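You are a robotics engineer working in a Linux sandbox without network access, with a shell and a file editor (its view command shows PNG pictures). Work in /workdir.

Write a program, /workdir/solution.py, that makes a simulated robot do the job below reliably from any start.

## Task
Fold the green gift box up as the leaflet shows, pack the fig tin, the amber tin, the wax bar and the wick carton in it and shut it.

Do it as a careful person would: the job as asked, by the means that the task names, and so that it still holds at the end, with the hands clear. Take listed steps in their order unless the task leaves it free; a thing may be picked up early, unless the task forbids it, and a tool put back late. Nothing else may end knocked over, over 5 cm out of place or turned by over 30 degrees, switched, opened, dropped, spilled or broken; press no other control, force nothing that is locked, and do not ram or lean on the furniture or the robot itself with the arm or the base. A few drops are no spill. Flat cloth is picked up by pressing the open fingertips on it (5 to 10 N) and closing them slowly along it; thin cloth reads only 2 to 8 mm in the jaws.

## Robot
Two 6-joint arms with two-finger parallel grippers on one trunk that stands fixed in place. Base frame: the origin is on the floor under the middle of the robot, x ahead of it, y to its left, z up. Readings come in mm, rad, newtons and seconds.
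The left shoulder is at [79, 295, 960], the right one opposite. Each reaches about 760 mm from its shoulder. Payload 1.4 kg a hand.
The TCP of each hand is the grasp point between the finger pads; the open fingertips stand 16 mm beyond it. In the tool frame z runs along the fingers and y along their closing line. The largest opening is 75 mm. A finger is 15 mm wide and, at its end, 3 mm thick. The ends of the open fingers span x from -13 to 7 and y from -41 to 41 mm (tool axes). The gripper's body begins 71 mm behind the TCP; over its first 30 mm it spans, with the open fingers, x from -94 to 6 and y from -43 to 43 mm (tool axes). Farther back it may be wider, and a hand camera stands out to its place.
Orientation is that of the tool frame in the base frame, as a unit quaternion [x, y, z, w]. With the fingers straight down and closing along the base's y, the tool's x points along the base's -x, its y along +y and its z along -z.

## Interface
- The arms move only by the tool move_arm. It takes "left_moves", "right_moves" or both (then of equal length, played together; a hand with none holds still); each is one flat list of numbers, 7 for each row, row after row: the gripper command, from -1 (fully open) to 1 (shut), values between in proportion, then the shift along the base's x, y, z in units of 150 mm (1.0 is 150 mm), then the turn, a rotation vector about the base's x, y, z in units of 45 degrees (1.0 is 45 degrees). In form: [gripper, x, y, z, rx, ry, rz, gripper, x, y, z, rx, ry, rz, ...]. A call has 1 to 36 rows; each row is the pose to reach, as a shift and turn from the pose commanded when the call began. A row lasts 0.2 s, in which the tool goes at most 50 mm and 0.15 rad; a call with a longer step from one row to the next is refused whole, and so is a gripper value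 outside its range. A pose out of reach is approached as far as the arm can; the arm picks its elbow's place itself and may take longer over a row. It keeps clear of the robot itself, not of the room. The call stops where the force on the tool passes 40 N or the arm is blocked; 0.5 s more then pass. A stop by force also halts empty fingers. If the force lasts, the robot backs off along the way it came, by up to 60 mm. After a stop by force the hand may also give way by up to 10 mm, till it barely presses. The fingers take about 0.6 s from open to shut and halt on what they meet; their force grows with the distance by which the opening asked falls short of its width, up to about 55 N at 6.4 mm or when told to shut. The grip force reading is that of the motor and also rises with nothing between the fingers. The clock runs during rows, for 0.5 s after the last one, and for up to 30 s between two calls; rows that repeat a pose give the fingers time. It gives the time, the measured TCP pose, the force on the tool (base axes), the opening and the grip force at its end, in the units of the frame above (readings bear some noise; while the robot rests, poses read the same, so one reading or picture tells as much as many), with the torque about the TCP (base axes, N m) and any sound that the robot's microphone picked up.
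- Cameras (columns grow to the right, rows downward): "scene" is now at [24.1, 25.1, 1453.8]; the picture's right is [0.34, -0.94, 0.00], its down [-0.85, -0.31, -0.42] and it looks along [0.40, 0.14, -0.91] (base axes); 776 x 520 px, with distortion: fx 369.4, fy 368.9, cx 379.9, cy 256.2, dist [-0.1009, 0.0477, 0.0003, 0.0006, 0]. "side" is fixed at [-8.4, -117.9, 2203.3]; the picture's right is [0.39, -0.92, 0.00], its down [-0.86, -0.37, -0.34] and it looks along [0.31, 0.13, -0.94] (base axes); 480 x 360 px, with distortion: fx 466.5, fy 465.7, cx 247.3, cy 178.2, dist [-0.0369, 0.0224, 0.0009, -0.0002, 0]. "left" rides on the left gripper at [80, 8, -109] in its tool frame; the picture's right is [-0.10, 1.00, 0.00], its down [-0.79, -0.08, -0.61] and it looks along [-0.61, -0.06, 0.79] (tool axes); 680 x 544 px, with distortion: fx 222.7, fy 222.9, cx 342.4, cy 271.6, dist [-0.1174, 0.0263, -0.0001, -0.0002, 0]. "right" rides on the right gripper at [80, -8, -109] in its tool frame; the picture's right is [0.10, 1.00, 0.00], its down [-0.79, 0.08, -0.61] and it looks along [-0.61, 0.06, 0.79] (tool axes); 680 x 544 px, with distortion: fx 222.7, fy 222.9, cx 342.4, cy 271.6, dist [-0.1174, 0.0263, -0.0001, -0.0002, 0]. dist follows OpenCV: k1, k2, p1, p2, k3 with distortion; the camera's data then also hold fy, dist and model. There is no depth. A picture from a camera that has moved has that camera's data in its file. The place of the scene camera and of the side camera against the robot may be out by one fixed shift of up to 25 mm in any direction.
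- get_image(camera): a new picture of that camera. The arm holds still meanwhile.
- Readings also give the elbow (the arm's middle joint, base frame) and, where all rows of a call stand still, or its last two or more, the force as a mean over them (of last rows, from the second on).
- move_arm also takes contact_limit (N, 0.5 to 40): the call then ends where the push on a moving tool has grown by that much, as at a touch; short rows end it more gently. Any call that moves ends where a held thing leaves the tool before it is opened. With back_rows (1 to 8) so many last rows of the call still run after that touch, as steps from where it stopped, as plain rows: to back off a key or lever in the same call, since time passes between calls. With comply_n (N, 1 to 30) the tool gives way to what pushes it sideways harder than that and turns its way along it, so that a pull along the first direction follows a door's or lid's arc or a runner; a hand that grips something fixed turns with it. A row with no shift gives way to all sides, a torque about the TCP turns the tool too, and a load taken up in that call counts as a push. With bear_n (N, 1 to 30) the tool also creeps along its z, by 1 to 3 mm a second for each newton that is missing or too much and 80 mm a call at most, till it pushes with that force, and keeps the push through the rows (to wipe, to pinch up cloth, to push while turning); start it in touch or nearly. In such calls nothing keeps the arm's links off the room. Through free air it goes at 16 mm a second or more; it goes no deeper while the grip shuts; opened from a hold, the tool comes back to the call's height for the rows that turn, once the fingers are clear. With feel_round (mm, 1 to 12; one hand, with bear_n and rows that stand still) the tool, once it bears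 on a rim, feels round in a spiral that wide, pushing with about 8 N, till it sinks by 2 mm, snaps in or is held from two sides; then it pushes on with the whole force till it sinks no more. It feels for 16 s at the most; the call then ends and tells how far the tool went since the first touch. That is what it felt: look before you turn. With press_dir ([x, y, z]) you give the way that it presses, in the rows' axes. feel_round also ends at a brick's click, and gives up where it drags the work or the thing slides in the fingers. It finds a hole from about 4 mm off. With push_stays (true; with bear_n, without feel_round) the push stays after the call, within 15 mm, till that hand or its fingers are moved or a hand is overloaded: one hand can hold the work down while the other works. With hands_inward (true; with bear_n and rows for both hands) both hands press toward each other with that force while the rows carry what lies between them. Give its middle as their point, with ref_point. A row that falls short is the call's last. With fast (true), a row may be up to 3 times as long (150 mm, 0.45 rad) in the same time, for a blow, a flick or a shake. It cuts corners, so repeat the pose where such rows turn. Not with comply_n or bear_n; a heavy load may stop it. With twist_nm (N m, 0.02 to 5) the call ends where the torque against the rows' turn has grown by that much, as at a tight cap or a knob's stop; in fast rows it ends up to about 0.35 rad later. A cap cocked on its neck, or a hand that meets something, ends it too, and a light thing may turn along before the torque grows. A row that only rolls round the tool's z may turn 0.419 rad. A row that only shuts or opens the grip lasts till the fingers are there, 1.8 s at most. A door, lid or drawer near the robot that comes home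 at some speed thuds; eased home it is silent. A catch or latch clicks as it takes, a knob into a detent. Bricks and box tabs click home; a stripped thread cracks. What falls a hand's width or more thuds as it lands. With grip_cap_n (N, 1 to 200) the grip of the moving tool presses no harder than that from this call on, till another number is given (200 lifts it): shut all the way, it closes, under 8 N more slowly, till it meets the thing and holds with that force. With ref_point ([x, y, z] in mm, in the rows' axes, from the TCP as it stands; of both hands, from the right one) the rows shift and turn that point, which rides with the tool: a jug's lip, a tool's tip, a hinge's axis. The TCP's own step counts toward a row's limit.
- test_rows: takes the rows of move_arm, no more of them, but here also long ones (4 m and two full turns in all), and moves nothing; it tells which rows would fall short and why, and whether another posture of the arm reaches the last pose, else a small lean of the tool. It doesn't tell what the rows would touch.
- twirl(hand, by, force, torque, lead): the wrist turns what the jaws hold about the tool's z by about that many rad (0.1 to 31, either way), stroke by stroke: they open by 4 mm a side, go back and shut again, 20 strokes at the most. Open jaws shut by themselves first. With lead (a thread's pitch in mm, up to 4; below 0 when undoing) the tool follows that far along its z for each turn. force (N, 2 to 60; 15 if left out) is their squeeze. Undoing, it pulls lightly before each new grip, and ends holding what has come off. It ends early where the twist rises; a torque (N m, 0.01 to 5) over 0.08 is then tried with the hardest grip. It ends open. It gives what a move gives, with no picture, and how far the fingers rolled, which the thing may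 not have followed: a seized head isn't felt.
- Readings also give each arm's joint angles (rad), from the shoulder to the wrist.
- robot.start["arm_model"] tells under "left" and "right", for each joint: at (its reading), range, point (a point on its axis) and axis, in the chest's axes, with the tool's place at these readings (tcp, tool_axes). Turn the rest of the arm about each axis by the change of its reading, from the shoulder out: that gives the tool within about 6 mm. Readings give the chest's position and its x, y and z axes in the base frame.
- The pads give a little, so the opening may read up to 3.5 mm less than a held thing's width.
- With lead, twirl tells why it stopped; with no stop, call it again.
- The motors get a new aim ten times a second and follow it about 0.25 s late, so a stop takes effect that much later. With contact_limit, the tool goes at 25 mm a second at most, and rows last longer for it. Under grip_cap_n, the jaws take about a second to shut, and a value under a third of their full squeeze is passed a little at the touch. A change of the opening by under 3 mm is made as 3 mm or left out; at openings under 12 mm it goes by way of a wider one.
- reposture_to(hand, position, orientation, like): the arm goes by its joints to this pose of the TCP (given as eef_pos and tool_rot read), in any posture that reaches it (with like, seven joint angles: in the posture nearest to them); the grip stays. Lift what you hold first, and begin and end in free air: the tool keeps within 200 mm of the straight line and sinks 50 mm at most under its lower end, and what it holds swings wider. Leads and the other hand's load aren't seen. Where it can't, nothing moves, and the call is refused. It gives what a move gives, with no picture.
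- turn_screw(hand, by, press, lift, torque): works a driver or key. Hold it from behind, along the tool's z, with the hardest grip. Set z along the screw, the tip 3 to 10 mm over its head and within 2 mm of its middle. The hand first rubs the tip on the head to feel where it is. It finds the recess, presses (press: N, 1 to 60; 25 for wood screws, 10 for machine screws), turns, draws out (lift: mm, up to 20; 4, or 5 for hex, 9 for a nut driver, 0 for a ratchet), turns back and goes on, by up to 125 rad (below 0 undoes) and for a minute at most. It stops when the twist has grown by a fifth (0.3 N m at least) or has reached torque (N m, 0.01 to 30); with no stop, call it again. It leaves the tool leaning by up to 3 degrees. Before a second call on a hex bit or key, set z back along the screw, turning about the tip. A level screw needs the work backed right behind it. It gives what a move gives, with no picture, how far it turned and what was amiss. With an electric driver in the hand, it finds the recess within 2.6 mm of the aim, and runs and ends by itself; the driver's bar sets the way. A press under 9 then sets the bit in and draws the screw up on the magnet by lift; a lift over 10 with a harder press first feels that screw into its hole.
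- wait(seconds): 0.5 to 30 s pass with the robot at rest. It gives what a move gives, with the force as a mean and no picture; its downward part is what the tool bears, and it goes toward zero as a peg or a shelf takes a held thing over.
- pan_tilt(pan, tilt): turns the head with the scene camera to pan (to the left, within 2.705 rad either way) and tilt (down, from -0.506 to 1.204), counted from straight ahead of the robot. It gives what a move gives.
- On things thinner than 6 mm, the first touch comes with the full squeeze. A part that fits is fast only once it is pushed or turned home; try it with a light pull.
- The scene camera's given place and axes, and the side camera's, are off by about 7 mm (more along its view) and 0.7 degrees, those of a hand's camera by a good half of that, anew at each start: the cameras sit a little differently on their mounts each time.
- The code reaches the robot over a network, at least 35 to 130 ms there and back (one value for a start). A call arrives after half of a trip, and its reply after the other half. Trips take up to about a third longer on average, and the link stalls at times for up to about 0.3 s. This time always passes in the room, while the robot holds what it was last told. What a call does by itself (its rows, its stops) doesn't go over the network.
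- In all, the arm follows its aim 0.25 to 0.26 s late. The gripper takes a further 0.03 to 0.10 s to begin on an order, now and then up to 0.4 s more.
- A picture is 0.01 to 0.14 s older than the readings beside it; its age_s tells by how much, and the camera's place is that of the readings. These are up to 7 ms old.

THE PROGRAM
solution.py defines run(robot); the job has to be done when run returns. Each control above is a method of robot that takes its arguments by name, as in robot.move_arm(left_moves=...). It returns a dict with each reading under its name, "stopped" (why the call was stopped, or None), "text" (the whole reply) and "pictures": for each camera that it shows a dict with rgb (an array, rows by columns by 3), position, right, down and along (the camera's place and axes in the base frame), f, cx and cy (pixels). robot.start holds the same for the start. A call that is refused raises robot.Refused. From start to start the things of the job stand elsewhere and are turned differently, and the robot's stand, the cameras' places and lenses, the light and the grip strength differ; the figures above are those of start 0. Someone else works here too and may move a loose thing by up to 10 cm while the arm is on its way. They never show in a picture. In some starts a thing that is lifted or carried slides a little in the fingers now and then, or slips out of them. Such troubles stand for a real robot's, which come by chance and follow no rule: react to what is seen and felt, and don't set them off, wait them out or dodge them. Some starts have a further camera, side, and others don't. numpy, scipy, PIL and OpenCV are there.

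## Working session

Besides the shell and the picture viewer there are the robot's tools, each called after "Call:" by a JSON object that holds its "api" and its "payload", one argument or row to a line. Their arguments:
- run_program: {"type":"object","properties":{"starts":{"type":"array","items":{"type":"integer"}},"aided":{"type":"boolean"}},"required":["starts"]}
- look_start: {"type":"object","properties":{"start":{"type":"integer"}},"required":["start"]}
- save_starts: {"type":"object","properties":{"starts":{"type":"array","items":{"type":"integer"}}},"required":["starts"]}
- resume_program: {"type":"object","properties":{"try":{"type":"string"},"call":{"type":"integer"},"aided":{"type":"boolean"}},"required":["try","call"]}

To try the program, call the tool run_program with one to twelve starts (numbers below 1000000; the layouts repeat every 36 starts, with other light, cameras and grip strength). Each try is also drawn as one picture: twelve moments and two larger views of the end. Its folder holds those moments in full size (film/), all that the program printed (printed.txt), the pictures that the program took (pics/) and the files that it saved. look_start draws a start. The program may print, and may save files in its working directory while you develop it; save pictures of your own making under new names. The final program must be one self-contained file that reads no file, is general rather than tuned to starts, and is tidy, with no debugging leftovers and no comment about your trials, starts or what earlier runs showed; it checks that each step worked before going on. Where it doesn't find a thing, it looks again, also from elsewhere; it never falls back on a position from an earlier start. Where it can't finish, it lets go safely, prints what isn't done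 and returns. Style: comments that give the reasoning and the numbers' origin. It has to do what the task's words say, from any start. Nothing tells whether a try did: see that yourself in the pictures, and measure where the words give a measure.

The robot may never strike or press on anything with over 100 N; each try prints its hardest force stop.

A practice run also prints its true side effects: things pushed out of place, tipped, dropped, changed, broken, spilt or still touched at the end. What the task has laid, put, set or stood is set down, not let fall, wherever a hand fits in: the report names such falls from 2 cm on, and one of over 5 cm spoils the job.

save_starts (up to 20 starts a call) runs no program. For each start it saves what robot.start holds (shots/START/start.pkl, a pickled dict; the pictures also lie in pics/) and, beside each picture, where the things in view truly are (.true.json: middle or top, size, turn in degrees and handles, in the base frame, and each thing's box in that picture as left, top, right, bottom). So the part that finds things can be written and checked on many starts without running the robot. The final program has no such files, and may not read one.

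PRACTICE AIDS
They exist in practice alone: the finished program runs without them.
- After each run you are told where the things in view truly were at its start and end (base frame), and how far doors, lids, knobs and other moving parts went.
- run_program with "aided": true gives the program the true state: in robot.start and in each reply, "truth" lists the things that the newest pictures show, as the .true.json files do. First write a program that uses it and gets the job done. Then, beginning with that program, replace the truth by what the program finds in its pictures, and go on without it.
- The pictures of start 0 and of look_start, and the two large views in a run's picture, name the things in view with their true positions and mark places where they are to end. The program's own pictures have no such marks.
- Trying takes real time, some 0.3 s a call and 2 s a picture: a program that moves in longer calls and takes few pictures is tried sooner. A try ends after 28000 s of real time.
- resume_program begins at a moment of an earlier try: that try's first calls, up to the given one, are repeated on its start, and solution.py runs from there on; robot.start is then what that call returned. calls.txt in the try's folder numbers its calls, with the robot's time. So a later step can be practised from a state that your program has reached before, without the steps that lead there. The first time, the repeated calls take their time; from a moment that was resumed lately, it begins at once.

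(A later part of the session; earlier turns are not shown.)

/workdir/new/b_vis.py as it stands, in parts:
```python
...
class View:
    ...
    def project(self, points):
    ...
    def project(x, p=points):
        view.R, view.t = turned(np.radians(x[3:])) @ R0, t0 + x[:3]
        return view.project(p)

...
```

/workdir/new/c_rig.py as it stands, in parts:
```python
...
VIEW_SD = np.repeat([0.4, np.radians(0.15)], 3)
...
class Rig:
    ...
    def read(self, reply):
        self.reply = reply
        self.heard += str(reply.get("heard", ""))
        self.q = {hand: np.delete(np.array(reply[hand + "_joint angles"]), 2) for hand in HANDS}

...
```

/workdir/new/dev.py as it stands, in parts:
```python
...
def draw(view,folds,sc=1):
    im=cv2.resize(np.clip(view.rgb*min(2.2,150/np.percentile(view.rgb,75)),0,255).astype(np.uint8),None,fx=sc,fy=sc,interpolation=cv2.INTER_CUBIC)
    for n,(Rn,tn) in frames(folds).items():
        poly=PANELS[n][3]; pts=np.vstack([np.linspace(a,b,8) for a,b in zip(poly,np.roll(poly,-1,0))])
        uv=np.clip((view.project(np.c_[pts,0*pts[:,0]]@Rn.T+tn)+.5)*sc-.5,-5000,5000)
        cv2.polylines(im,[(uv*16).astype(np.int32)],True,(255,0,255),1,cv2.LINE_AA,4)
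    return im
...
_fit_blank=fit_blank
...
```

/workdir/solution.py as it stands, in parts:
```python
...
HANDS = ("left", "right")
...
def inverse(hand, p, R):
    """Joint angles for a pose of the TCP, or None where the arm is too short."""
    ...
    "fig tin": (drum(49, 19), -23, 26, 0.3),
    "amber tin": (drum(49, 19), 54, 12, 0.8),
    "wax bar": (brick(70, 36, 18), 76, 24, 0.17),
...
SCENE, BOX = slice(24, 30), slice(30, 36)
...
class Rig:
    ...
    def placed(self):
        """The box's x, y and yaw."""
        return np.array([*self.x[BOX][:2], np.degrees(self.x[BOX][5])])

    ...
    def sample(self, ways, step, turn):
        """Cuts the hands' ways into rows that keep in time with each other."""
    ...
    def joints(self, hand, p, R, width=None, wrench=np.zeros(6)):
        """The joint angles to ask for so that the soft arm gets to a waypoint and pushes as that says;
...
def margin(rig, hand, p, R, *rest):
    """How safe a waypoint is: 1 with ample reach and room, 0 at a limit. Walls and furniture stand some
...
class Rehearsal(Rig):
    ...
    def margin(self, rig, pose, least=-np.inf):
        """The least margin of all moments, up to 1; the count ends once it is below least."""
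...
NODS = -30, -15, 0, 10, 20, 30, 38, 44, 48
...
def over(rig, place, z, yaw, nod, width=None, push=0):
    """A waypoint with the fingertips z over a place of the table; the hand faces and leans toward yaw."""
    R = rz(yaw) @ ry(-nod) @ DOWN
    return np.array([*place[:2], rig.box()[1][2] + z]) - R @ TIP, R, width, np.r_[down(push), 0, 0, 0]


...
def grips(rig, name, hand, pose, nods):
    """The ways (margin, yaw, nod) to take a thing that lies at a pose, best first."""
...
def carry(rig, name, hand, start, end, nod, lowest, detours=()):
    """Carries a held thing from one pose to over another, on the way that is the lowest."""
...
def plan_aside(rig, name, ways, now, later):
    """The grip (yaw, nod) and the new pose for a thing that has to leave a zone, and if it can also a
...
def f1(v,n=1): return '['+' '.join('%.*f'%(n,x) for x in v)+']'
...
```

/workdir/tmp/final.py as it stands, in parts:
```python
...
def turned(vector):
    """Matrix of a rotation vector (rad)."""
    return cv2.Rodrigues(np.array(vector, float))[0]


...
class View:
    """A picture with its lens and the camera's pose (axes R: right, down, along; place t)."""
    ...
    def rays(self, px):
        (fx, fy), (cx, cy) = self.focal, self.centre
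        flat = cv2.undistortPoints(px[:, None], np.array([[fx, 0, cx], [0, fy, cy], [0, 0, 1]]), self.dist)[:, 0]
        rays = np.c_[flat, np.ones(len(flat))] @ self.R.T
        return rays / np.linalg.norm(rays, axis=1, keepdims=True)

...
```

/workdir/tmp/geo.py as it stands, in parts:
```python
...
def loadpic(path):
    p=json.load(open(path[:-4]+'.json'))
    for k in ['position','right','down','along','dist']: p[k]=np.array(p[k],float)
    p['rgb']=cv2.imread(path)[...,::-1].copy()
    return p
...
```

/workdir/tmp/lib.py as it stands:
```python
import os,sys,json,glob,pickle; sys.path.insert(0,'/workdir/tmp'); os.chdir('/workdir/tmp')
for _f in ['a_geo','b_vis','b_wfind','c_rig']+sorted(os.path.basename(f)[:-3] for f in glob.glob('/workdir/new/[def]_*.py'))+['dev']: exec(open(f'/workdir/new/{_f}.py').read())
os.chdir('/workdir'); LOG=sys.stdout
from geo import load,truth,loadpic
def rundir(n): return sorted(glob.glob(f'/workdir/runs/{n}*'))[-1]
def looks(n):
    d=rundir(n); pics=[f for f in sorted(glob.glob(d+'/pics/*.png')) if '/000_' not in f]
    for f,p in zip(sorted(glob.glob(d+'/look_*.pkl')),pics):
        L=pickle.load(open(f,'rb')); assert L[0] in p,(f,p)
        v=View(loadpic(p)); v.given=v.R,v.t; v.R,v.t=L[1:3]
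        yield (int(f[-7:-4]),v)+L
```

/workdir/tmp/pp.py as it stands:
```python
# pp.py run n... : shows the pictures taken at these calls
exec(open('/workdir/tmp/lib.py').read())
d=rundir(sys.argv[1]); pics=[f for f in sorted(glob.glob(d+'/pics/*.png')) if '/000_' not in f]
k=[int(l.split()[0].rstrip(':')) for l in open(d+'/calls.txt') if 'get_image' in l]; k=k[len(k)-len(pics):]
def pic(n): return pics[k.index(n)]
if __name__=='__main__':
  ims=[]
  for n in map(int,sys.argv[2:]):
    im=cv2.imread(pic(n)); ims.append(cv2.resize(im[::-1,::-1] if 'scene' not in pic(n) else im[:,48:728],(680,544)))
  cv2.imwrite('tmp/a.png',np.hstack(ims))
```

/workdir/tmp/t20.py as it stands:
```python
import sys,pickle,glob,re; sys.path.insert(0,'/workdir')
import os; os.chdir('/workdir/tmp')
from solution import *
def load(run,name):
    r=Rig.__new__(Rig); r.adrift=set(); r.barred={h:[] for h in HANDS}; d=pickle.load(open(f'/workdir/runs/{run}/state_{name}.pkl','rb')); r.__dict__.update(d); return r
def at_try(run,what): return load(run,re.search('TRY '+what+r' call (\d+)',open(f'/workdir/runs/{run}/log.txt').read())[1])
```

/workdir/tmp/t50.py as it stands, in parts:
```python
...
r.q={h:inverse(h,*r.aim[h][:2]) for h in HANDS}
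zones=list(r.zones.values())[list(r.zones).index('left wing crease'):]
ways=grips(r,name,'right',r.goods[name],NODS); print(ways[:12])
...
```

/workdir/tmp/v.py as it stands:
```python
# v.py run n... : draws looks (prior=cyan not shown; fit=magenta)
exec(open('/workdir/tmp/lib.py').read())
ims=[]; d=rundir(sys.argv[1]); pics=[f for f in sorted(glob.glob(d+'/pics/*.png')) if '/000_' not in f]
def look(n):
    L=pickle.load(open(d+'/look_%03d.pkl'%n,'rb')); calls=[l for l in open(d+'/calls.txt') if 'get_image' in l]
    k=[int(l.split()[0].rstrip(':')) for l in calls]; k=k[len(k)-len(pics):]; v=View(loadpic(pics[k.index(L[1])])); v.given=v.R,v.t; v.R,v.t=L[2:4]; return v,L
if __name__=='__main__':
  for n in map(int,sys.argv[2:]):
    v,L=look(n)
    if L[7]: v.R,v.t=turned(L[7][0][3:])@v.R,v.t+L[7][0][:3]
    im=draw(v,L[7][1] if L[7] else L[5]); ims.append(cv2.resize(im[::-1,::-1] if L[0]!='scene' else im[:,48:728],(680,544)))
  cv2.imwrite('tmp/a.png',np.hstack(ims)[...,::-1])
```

```bash
cd /workdir && grep -E "^(TRY|BLOCKED|END|PLAN)|look" runs/122_start50/log.txt | cut -c1-150 | tail -24; sed -n 120,230p new/b_vis.py
```

```text
TRY put the wax bar aside 0 call 47
TRY fold the left side 0 call 58
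   look 61 r  198/211 [-1 -0 0] box [355 -103] 19 off [5 -5 -1] -0.9  
   look 66 r  162/168 [1 1 -1] box [359 -42] -6 off [5 -5 -1] -1.4  
   look 70 l  147/153 [-0 -1 0] box [359 -42] -6 off [5 -5 -1] -1.4  
   look 79 l  149/157 [4 3 -0] box [357 -44] -6 off [4 -6 -1] -0.9 ls=13(13) 
   look 92 s  277/310  box [358 -44] -6 off [5 -6 -1] -1.2 lfe=-35(-36) ls=90(89) lbe=-37(-36) 
TRY fold the left front ear 0 call 92
   look 94 r  226/237 [-2 -1 -1] box [360 -42] -6 off [7 -4 -1] -1.2  
   look 99 r  218/238 [-0 0 -1] box [400 -60] -0 off [10 -5 -1] -1.2  
   look 108 s  306/332  box [398 -59] -0 off [8 -4 -1] -1.2 lfe=93(92) ls=85(83) 
TRY fold the left back ear 0 call 108
   look 110 l  251/258 [1 1 1] box [398 -59] -0 off [8 -4 -1] -1.2  
   look 115 l  192/223 [-2 -1 -0] box [391 -79] 5 off [7 -5 -1] -1.5  
   look 124 s  319/336  box [390 -78] 6 off [6 -5 -1] -1.5 ls=78(76) lbe=40(92) OFF
TRY fold the left back ear 1 call 124
   look 132 s  316/328  box [390 -78] 6 off [7 -5 -1] -1.4 ls=76(74) lbe=31(98) OFF
TRY fold the left back ear 2 call 132
   look 140 s  317/335  box [390 -78] 6 off [7 -5 -1] -1.4 ls=77(75) lbe=50(100) OFF
TRY fold the left back ear 3 call 140
   look 148 s  317/334  box [390 -78] 6 off [7 -5 -1] -1.5 ls=77(75) lbe=40(102) OFF
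TRY fold the left back ear 4 call 148
   look 156 s  313/333  box [389 -78] 5 off [6 -5 -1] -1.5 ls=78(75) lbe=50(102) OFF
END Unfinished could not fold the left back ear


Fit = namedtuple("Fit", "correction doubt folds fits")


def fit_blank(view, doubt, folds, loose, seed=None):
    """Fits the blank's rims to a view whose pose is given in the box's frame.

    doubt is the covariance of that pose (mm, rad); loose tells the standard deviation of each fold
    that is to be measured; with a seed the fit starts from a pose drawn at random. Returns the pose's
    correction and new covariance, the folds, and for each rim point in view whether it fits.
    """
    R0, t0, start, view = view.R, view.t, dict(folds), copy(view)
    prior = np.diag(np.r_[np.zeros(6), np.radians(list(loose.values())) ** 2])
    prior[:6, :6] = doubt
    x, weight = np.zeros(len(prior)), np.linalg.inv(prior)
    if seed:
        x[:6] = np.random.default_rng(seed).multivariate_normal(x[:6], doubt)

    def place():
        view.R, view.t = turned(x[3:6]) @ R0, t0 + x[:3]
        return {**start, **{name: start[name] + np.degrees(a) for name, a in zip(loose, x[6:])}}

    def linearise(k, flat, normal):
        placed = frames(place())
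        points = rim_points(placed, flat, RIM_PANEL[k])
        px, G = view.gradient(points)
        g = np.einsum("ni,nij->nj", normal, G)
        columns = [-g, np.cross(g, points - view.t)]
        for name in loose:
            (R, t), (_, pivot, axis, _) = placed[name], PANELS[name]
            moved = np.isin(RIM_PANEL[k], [n for n in PANELS if hangs_on(n, name)])
            columns.append((np.cross(R @ axis, points - R @ pivot - t) * g).sum(1) * moved)
        return px, np.column_stack(columns)

    # The search across the rims narrows from the whole doubt to a few pixels.
    for narrow in (0.5 if seed else 1, 0.5, 0.25, 0.1, 0.03):
        k, flat, normal, line = visible_rims(view, place())
        if len(k) < 10:
            return None
        px, J = linearise(k, flat, normal)
        spread = narrow * np.sqrt(np.einsum("ni,ij,nj->n", J, prior, J))
        found, offset = find_rims(view, px, normal, line, np.minimum(2.2 * spread + 2.5, 45))
        seen = px + normal * offset[:, None]
        for soft in (1, 0.6, 0.4, 0.3):
            px, J = linearise(k, flat, normal)
            miss = ((seen - px) * normal).sum(1)
            # Neighbouring points err alike, so each counts as a quarter; far misses count little.
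            tolerance = np.maximum(0.7, 1.5 * soft * spread)
            w = found / (tolerance ** 2 + miss ** 2) / 4
            posterior = np.linalg.inv(weight + (J.T * w) @ J)
            x += posterior @ (J.T @ (w * miss) - weight @ x)
    fits = found & (np.abs(miss) < np.maximum(1.2, 1.3 * np.linalg.norm(J[:, :3], axis=1)))
    # A rim that has the dark grey of a hand or the glare of the window on one side could not be found,
    # and does not count.
    r, g, _ = np.moveaxis(view.colours(px[:, None] + normal[:, None] * np.array([[-3], [3]])), -1, 0)
    counts = fits | ~(((g - r) / (g + r + 10) < 0.07) & ((g < 0.62 * view.light) | (g > 235))).any(1)
    return Fit(x[:6], posterior[:6, :6], place(), fits[counts])


def best_fit(fits):
    return max((fit for fit in fits if fit and len(fit.fits) >= 40), key=lambda fit: fit.fits.sum() - 0.7 * (~fit.fits).sum(), default=None)


def finger_rims():
    """Points on the outlines of the open fingers as a hand's camera sees them: place, direction, outside."""
    back = [(6, 41.4, 11.6), (6, 42.4, 6.6), (6, 43.2, 1.6), (6, 44.1, -3.4), (6, 44.9, -8.4), (6, 46.4, -13.4),
            (6, 50.6, -23.4), (6, 54.8, -33.4)]
    pad = [(-7.1, 37.5, 11.5), (-11.3, 37.5, 6.7), (-15.7, 37.5, 2.1), (-19.3, 37.5, -3.3), (-26, 37.5, -14.6),
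           (-33.1, 37.5, -25.5)]
    end = [(6, 38.4, 15.9), (6, 39.6, 15.9)]
    rows = np.array([(a + s * (b - a), (b - a) / np.linalg.norm(b - a), outside)
                     for line, outside in ((back, Y), (pad, Z - X), (end, Z))
                     for a, b in zip(np.array(line), np.array(line[1:])) for s in (1 / 6, 1 / 2, 5 / 6)])
    return np.moveaxis(np.concatenate([rows, rows * [1, -1, 1]]), 1, 0)


def fit_mount(view, R0, t0):
    """The pose of a hand's camera in the tool frame, from the open fingers in its picture."""
    points, along, outside = finger_rims()

    def project(x, p=points):
        view.R, view.t = turned(np.radians(x[3:])) @ R0, t0 + x[:3]
        return view.project(p)

    x = np.zeros(6)
    px = project(x)
    normal = (project(x, points + along) - px)[:, ::-1] * [1, -1]
    normal *= (np.sign((normal * (project(x, points + outside) - px)).sum(1)) / np.linalg.norm(normal, axis=1))[:, None]
    # First the shift and scale of the whole outline, within the mount's stated error; then each point.
    tries = np.array([(a, b, s) for a in np.arange(-18, 19, 1.5) for b in np.arange(-21, 22, 1.5)
                      for s in np.arange(0.92, 1.09, 0.02)])
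    tries = px.mean(0) + (px - px.mean(0)) * tries[:, 2, None, None] + tries[:, None, :2]
    rise = np.log((view.colours(tries + 1.5 * normal)[..., 1] + 15) / (view.colours(tries - 1.5 * normal)[..., 1] + 15))
    px = tries[np.clip(rise, -0.1, 0.3).sum(1).argmax()]
    weight = np.diag(np.repeat([3, 0.3], 3) ** -2.0)
    for reach in (3, 2, 2):
        s = np.arange(-reach - 1, reach + 1.1, 0.5)
        level = view.colours(px[:, None] + normal[:, None] * s[:, None])[..., 1] + 15
        rise = (level[:, 4:] - level[:, :-4]) / level.mean(1, keepdims=True)
        found, offset = peak(rise, rise, s[2:-2], 0.1)
        seen = px + normal * offset[:, None]
        for soft in (3, 1, 0.5, 0.5):
            miss = ((seen - project(x)) * normal).sum(1)
            J = np.stack([((project(x + 0.01 * e) - project(x)) * normal).sum(1) / 0.01 for e in np.eye(6)], 1)
            w = 2 * found / (1 + (miss / soft) ** 2)
            x += np.linalg.solve(weight + (J.T * w) @ J, J.T @ (w * miss) - weight @ x)
        px = project(x)
    return view.R, view.t
```

```bash
cd /workdir && cat > tmp/t52.py <<'EOF'
import sys; sys.argv=sys.argv[:1]+['122_start50']
exec(open('/workdir/tmp/v.py').read().split("if __name__")[0])
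v,L=look(124); v.R,v.t=turned(L[7][0][3:])@v.R,v.t+L[7][0][:3]
c=v.project(np.array([[62,70,20.]]))[0].astype(int); S=6
ims=[cv2.resize(np.clip(v.rgb*1.3,0,255).astype(np.uint8),None,fx=S,fy=S,interpolation=cv2.INTER_CUBIC),draw(v,L[7][1],S),draw(v,{**L[7][1],'left back ear':92},S)]
cv2.imwrite('tmp/a.png',np.hstack([i[(c[1]-40)*S:(c[1]+40)*S,(c[0]-40)*S:(c[0]+40)*S] for i in ims])[...,::-1])
for a in (40,60,80,92):
    f=_fit_blank(v,np.diag(VIEW_SD**2),{**L[7][1],'left back ear':a},{'left back ear':6,'left side':3})
    print(a,f.folds['left back ear'],f.fits.sum(),(~f.fits).sum())
EOF
python tmp/t52.py; sed -n 1,119p new/b_vis.py
```

```text
40 40.04263228964806 319 17
60 59.93055255986544 320 18
80 80.46021691042377 320 20
92 92.74635947031256 322 22
# ---------------------------------------------------------------- pictures

class View:
    """A picture with its lens and the camera's pose (axes R: right, down, along; place t)."""

    def __init__(self, picture):
        self.focal = np.array([picture["f"], picture["fy"]])
        self.centre = np.array([picture["cx"], picture["cy"]])
        self.dist = np.array(picture["dist"], float)
        self.R = np.array([picture["right"], picture["down"], picture["along"]], float).T
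        self.t = np.array(picture["position"], float)
        # The bright greys (table top, walls) give the colour cast, which is taken out.
        rgb = picture["rgb"].astype(np.float32)
        some = rgb[::4, ::4].reshape(-1, 3)
        level = some.mean(1) + 1
        grey = (level > np.percentile(level, 60)) & (some.max(1) < 245) & (np.ptp(some, axis=1) < 0.3 * level)
        cast = np.median(some[grey] / level[grey, None], axis=0) if grey.sum() > 50 else np.ones(3, np.float32)
        self.rgb = cv2.GaussianBlur(rgb / cast, (0, 0), 0.7)
        self.light = np.percentile(level, 80)
        self.covered = np.zeros(rgb.shape[:2], np.uint8)

    def cover(self, corners):
        """Notes the part of the picture that a solid in front of the camera takes up."""
        cv2.fillConvexPoly(self.covered, hull(self, corners).astype(np.int32), 1)

    def project(self, points):
        c = (points - self.t) @ self.R
        x, y = (c[..., i] / np.maximum(c[..., 2], 1e-3) for i in (0, 1))
        k1, k2, p1, p2, k3 = self.dist
        r2 = np.minimum(x * x + y * y, 9)
        s = 1 + r2 * (k1 + r2 * (k2 + r2 * k3))
        return self.centre + self.focal * np.stack([x * s + 2 * p1 * x * y + p2 * (r2 + 2 * x * x),
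                                                    y * s + 2 * p2 * x * y + p1 * (r2 + 2 * y * y)], -1)

    def rays(self, px):
        (fx, fy), (cx, cy) = self.focal, self.centre
        flat = cv2.undistortPoints(px[:, None], np.array([[fx, 0, cx], [0, fy, cy], [0, 0, 1]]), self.dist)[:, 0]
        rays = np.c_[flat, np.ones(len(flat))] @ self.R.T
        return rays / np.linalg.norm(rays, axis=1, keepdims=True)

    def shows(self, points, border=4):
        px, rays = self.project(points), points - self.t
        ahead = rays @ self.R[:, 2] > 0.4 * np.linalg.norm(rays, axis=-1)
        return ahead & (px > border).all(-1) & (px < np.array(self.rgb.shape[1::-1]) - 1 - border).all(-1)

    def colours(self, px):
        px = px.astype(np.float32)
        return cv2.remap(self.rgb, px[..., 0], px[..., 1], cv2.INTER_LINEAR, borderMode=cv2.BORDER_REPLICATE)

    def gradient(self, points):
        """Pixels of the points, and how these move with them (points x 2 x 3)."""
        px = self.project(points)
        return px, np.stack([(self.project(points + 0.1 * e) - px) / 0.1 for e in np.eye(3)], -1)


def peak(score, strength, offsets, least):
    """Along each profile: whether there is a peak, and its place to a fraction of a pixel."""
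    j = score.argmax(1)
    i = np.arange(len(j))
    found = (score[i, j] > least) & (j > 0) & (j < len(offsets) - 1)
    j = np.clip(j, 1, len(offsets) - 2)
    a, b, c = strength[i, j - 1], strength[i, j], strength[i, j + 1]
    return found, offsets[j] + 0.5 * np.clip(0.5 * (a - c) / np.minimum(a - 2 * b + c, -1e-6), -1, 1)


def rim_points(placed, flat, names):
    out = np.zeros_like(flat)
    for name in set(names):
        R, t = placed[name]
        out[names == name] = flat[names == name] @ R.T + t
    return out


def visible_rims(view, folds):
    """The rim points that the view should show, either as the end of the green against the table or
    as the thin brown line of the cut card: their numbers, flat places, normals in the picture, kinds."""
    placed = frames(folds)
    points = rim_points(placed, RIM_POINT, RIM_PANEL)
    along, outward, face = (rim_points(placed, RIM_POINT + d, RIM_PANEL) - points
                            for d in (RIM_ALONG, np.cross(RIM_ALONG, Z), Z))
    px, G = view.gradient(points)
    column, row = np.clip(px, 0, np.array(view.covered.shape[::-1]) - 1).astype(int).T
    normal = np.einsum("nij,nj->ni", G, along)[:, ::-1] * [1, -1]
    normal /= np.linalg.norm(normal, axis=1, keepdims=True) + 1e-9
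    g = np.einsum("ni,nij->nj", normal, G)
    scale = (g * outward).sum(1)
    normal *= np.sign(scale)[:, None]
    scale, to_eye = np.abs(scale), view.t - points
    clear = view.shows(points) & (view.covered[row, column] == 0) & ~sight_lines(placed, view.t, points, RIM_PANEL)[0]
    step = clear & (scale > 0.15 * np.linalg.norm(g, axis=1))
    # The table has to show for 3.5 pixels beyond a rim, and for more than the width of the blank's dark slits.
    for beyond in (1.5 / np.maximum(scale, 0.05), 3.5 / np.maximum(scale, 0.05), np.full(len(scale), 6)):
        step &= ~sight_lines(placed, view.t, points + outward * beyond[:, None])[1]
    width = CARD * np.abs((g * face).sum(1)) * RIM_CUT * ((to_eye * outward).sum(1) > 0)
    line = clear & (width > 0.5) & (points[:, 2] > 12) & (~step | (width > 1.5))
    k = np.flatnonzero(step | line)
    flat = RIM_POINT + np.outer(np.sign((to_eye * face).sum(1)) * ~line * CARD / 2, Z)
    return k, flat[k], normal[k], line[k]


def find_rims(view, px, normal, line, reach):
    """Searches across each rim point, by its reach in pixels: whether the rim is there, and where."""
    s = np.arange(-np.ceil(reach.max()) - 4, np.ceil(reach.max()) + 4.1, 0.5)
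    r, g, b = np.moveaxis(view.colours(px[:, None] + normal[:, None] * s[:, None]), -1, 0)
    offsets = s[6:-6]
    closeness = np.exp(-0.5 * (offsets / reach[:, None]) ** 2) * (np.abs(offsets) <= reach[:, None] + 1)

    def at(a, *shifts):
        return sum(a[:, 6 + i:a.shape[1] - 6 + i] for i in shifts) / len(shifts)

    green, level = (g - r) / (g + r + 10), (r + g + b) / 3
    inner, outer = (-6, -5, -4), (4, 5, 6)
    fall = 2 * (at(g - r, -2, -1) - at(g - r, 1, 2)) / (at(level, *inner) + 10)
    # The card's green is about 0.3 on this scale, the grey table 0; the dark hands are no background.
    edge = (at(green, *inner) > 0.14) & (at(green, *outer) < 0.09) & (at(level, *outer) > 1.15 * at(level, *inner))
    brown = r - (g + b) / 2
    ridge = (at(brown, -1, 0, 1) - np.maximum(at(brown, -6, -5), at(brown, 5, 6))) / (at(level, 0) + 20)
    line = line[:, None]
    return peak(np.where(line, 0.7 * ridge, fall * edge) * closeness, np.where(line, at(brown, -1, 0, 1) / 50, fall), offsets, 0.05)
```

View /workdir/tmp/a.png

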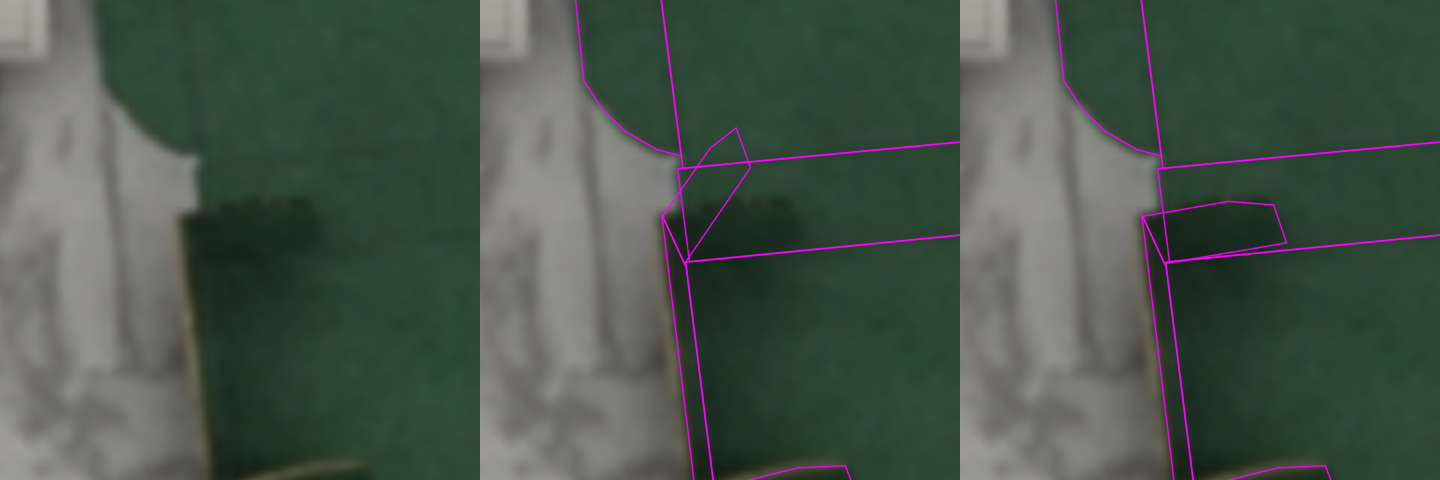

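```bash
cd /workdir && cat > tmp/t53.py <<'EOF'
import sys; sys.argv=sys.argv[:1]+['122_start109']
exec(open('/workdir/tmp/pp.py').read().split("if __name__")[0])
v=View(loadpic(pic(353)))
def ray_(c,r): return v.rays(np.array([[679-c,543-r]],np.float32))[0]
def lev(c,r,z): d=ray_(c,r); return v.t+d*(z-v.t[2])/d[2]
print('table corner',lev(458,381,740),lev(425,200,740))
b=lev(470,360,0); print('bottom',b, lev(679,355,0))
for z in (740,760,780,800,820): print(z,lev(517,222,z),lev(448,101,z),lev(679,197,z))
w=View(loadpic(pic(307)))
def tri(a,b):
    d1=ray_(*a); d2=w.rays(np.array([[679-b[0],543-b[1]]],np.float32))[0]
    s=np.linalg.lstsq(np.c_[d1,-d2],w.t-v.t,rcond=None)[0]; return v.t+s[0]*d1,w.t+s[1]*d2
print(tri((448,101),(0,78)))
EOF
python tmp/t53.py
```

```text
table corner [336 -296 740] [653 -295 740]
bottom [566 -433 0] [588 -1049 0]
740 [559 -421 740] [1162 -436 740] [559 -592 740]
760 [539 -409 760] [1098 -424 760] [539 -569 760]
780 [519 -398 780] [1034 -412 780] [519 -545 780]
800 [498 -387 800] [970 -399 800] [499 -521 800]
820 [478 -376 820] [906 -387 820] [479 -498 820]
(array([880, -382, 828]), array([875, -387, 816]))
```

```bash
cd /workdir/tmp && cat t47.py t48.py; cat > t54.py <<'EOF'
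from t20 import *
import solution
r=load('122_start73','293'); name='amber tin'; r.clamped=False
print(r.table,r.placed(),r.goods, r.x[BOX][2])
r.q={h:inverse(h,*r.aim[h][:2]) for h in HANDS}
zones=list(r.zones.values())[list(r.zones).index('left wing crease'):]
ways=grips(r,name,'right',r.goods[name],NODS); print(ways[:6])
yaw,nod,pose=plan_aside(r,name,ways,zones[0],np.vstack(zones)); print(yaw,nod,pose)
r.aim['right']=over(r,(400,-266),3,yaw,nod,0)
def mv(ways,**k):
    for w in ways['right']: print('way',w[0])
    for row in r.sample(ways,25,.12)['right']:
        q=r.joints('right',*row); print(row[0],q is not None and f1(q,2),round(margin(r,'right',*row),2))
r.move=mv
carry(r,name,'right',[400,-266,yaw],pose,nod,25)
EOF
python t54.py
```

```text
from t20 import *
import time
for run in sys.argv[1:]:
    r=load(run,'survey'); t0=time.time()
    first,stands,zones=plan(r); t1=time.time()
    sides = {fold: 90 if "side" in fold else -33 for fold in FOLDS if "side" in fold or "ear" in fold}
    ears = dict.fromkeys(sides, 90); walled = {**ears, **dict.fromkeys(LOCKED, 90)}; tray = {**walled, "back wall": 32}; bent = {**tray, **dict.fromkeys(LID_FOLDS, 60)}
    second=OTHER[first]
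    steps={second + " side": ({fold: sides[fold] for fold in sides if first in fold}, side_moves, second),**{ear: (sides, ear_moves, ear) for ear in EARS},"front wall": (ears, front_moves), "back wall": (walled, back_moves),**{n:(tray,bend_moves,n) for n in LID_FOLDS},**{wing + " crease": (bent, flatten_moves, wing) for wing in WINGS},"goods": (bent, seat_moves), "lid": (bent, shut_moves)}
    out=[];last=None
    for n,s in steps.items():
        st=stands[n]; m=Rehearsal(st,*s).margin(r,st)
        out.append(('' if last is not None and (st==last).all() else str(st).replace('  ',' '))+('%.1f'%m if m<.95 else '.')); last=st
    print(run[4:],'%.0fs'%(t1-t0),r.table,*out,flush=True)
from t20 import *
import solution as S, time
r=at_try('115_start33','pack the wick carton 0'); name='wick carton'; print(r.goods[name],r.placed(),r.table)
r.parked=set(HANDS)
def mv(ways,**k):
    for h,way in ways.items():
        r.parked-={h}
        for w in way:
            print(h,w[0]+w[1]@TIP,w[2],w[3][:3],'%.1f'%margin(r,h,*w)); r.aim[h]=(w[0],w[1],w[2] if w[2] is not None else r.aim[h][2],w[3])
r.move=mv
r.pose=lambda h,x=None: r.aim[h][:2]
S.sight=lambda *a: True
r.over_table=lambda *a: None
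t=time.time(); pack_one(r,name); print(time.time()-t, r.goods[name], grips(r,name,'left',r.goods[name],[20])[:2])
[340 -316] [379 -3 -89] {'fig tin': array([600, -262, -4]), 'amber tin': array([402, -263, 0]), 'wax bar': array([606, 436, 22]), 'wick carton': array([478, 357, 117])} 1.5883179599565491
[(np.float64(0.044883379126068775), -80, -15), (np.float64(0.04447902435916725), -100, -15), (-0.6066666666666667, -180, -30), (-0.6133333333333334, 160, -30), (-0.6133333333333334, -160, -30), (-0.6200000000000001, 140, -30)]
-80 -15 [600 -180 45]
way [401 -272 812]
way [401 -272 880]
way [604 -176 880]
[401 -272 777] [-0.11 0.66 1.88 0.67 1.33 1.22] 0.9
[401 -272 794] [-0.11 0.61 1.87 0.73 1.33 1.22] 0.9
[401 -272 812] [-0.11 0.57 1.85 0.78 1.33 1.22] 0.9
[401 -272 834] [-0.11 0.53 1.82 0.86 1.33 1.22] 0.9
[401 -272 857] [-0.11 0.48 1.79 0.94 1.33 1.22] 0.9
[401 -272 880] [-0.11 0.45 1.74 1.02 1.33 1.22] 0.9
[412 -266 880] [-0.08 0.52 1.63 1.08 1.34 1.13] 1.14
[422 -261 880] [-0.05 0.60 1.51 1.14 1.35 1.04] 1.47
[433 -256 880] [-0.03 0.67 1.39 1.21 1.36 0.95] 1.83
[444 -251 880] [-0.00 0.76 1.25 1.29 1.38 0.86] 1.66
[454 -246 880] [0.03 0.84 1.09 1.37 1.39 0.77] 1.11
[465 -241 880] [0.05 0.94 0.91 1.47 1.41 0.69] 0.47
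[476 -236 880] [0.08 1.07 0.68 1.59 1.43 0.60] -0.35
[486 -231 880] False -60
[497 -226 880] False -60
[508 -221 880] False -60
[518 -216 880] False -60
[529 -211 880] False -60
[540 -206 880] False -60
[551 -201 880] False -60
[561 -196 880] False -60
[572 -191 880] False -60
[583 -186 880] False -60
[593 -181 880] False -60
[604 -176 880] False -60
```

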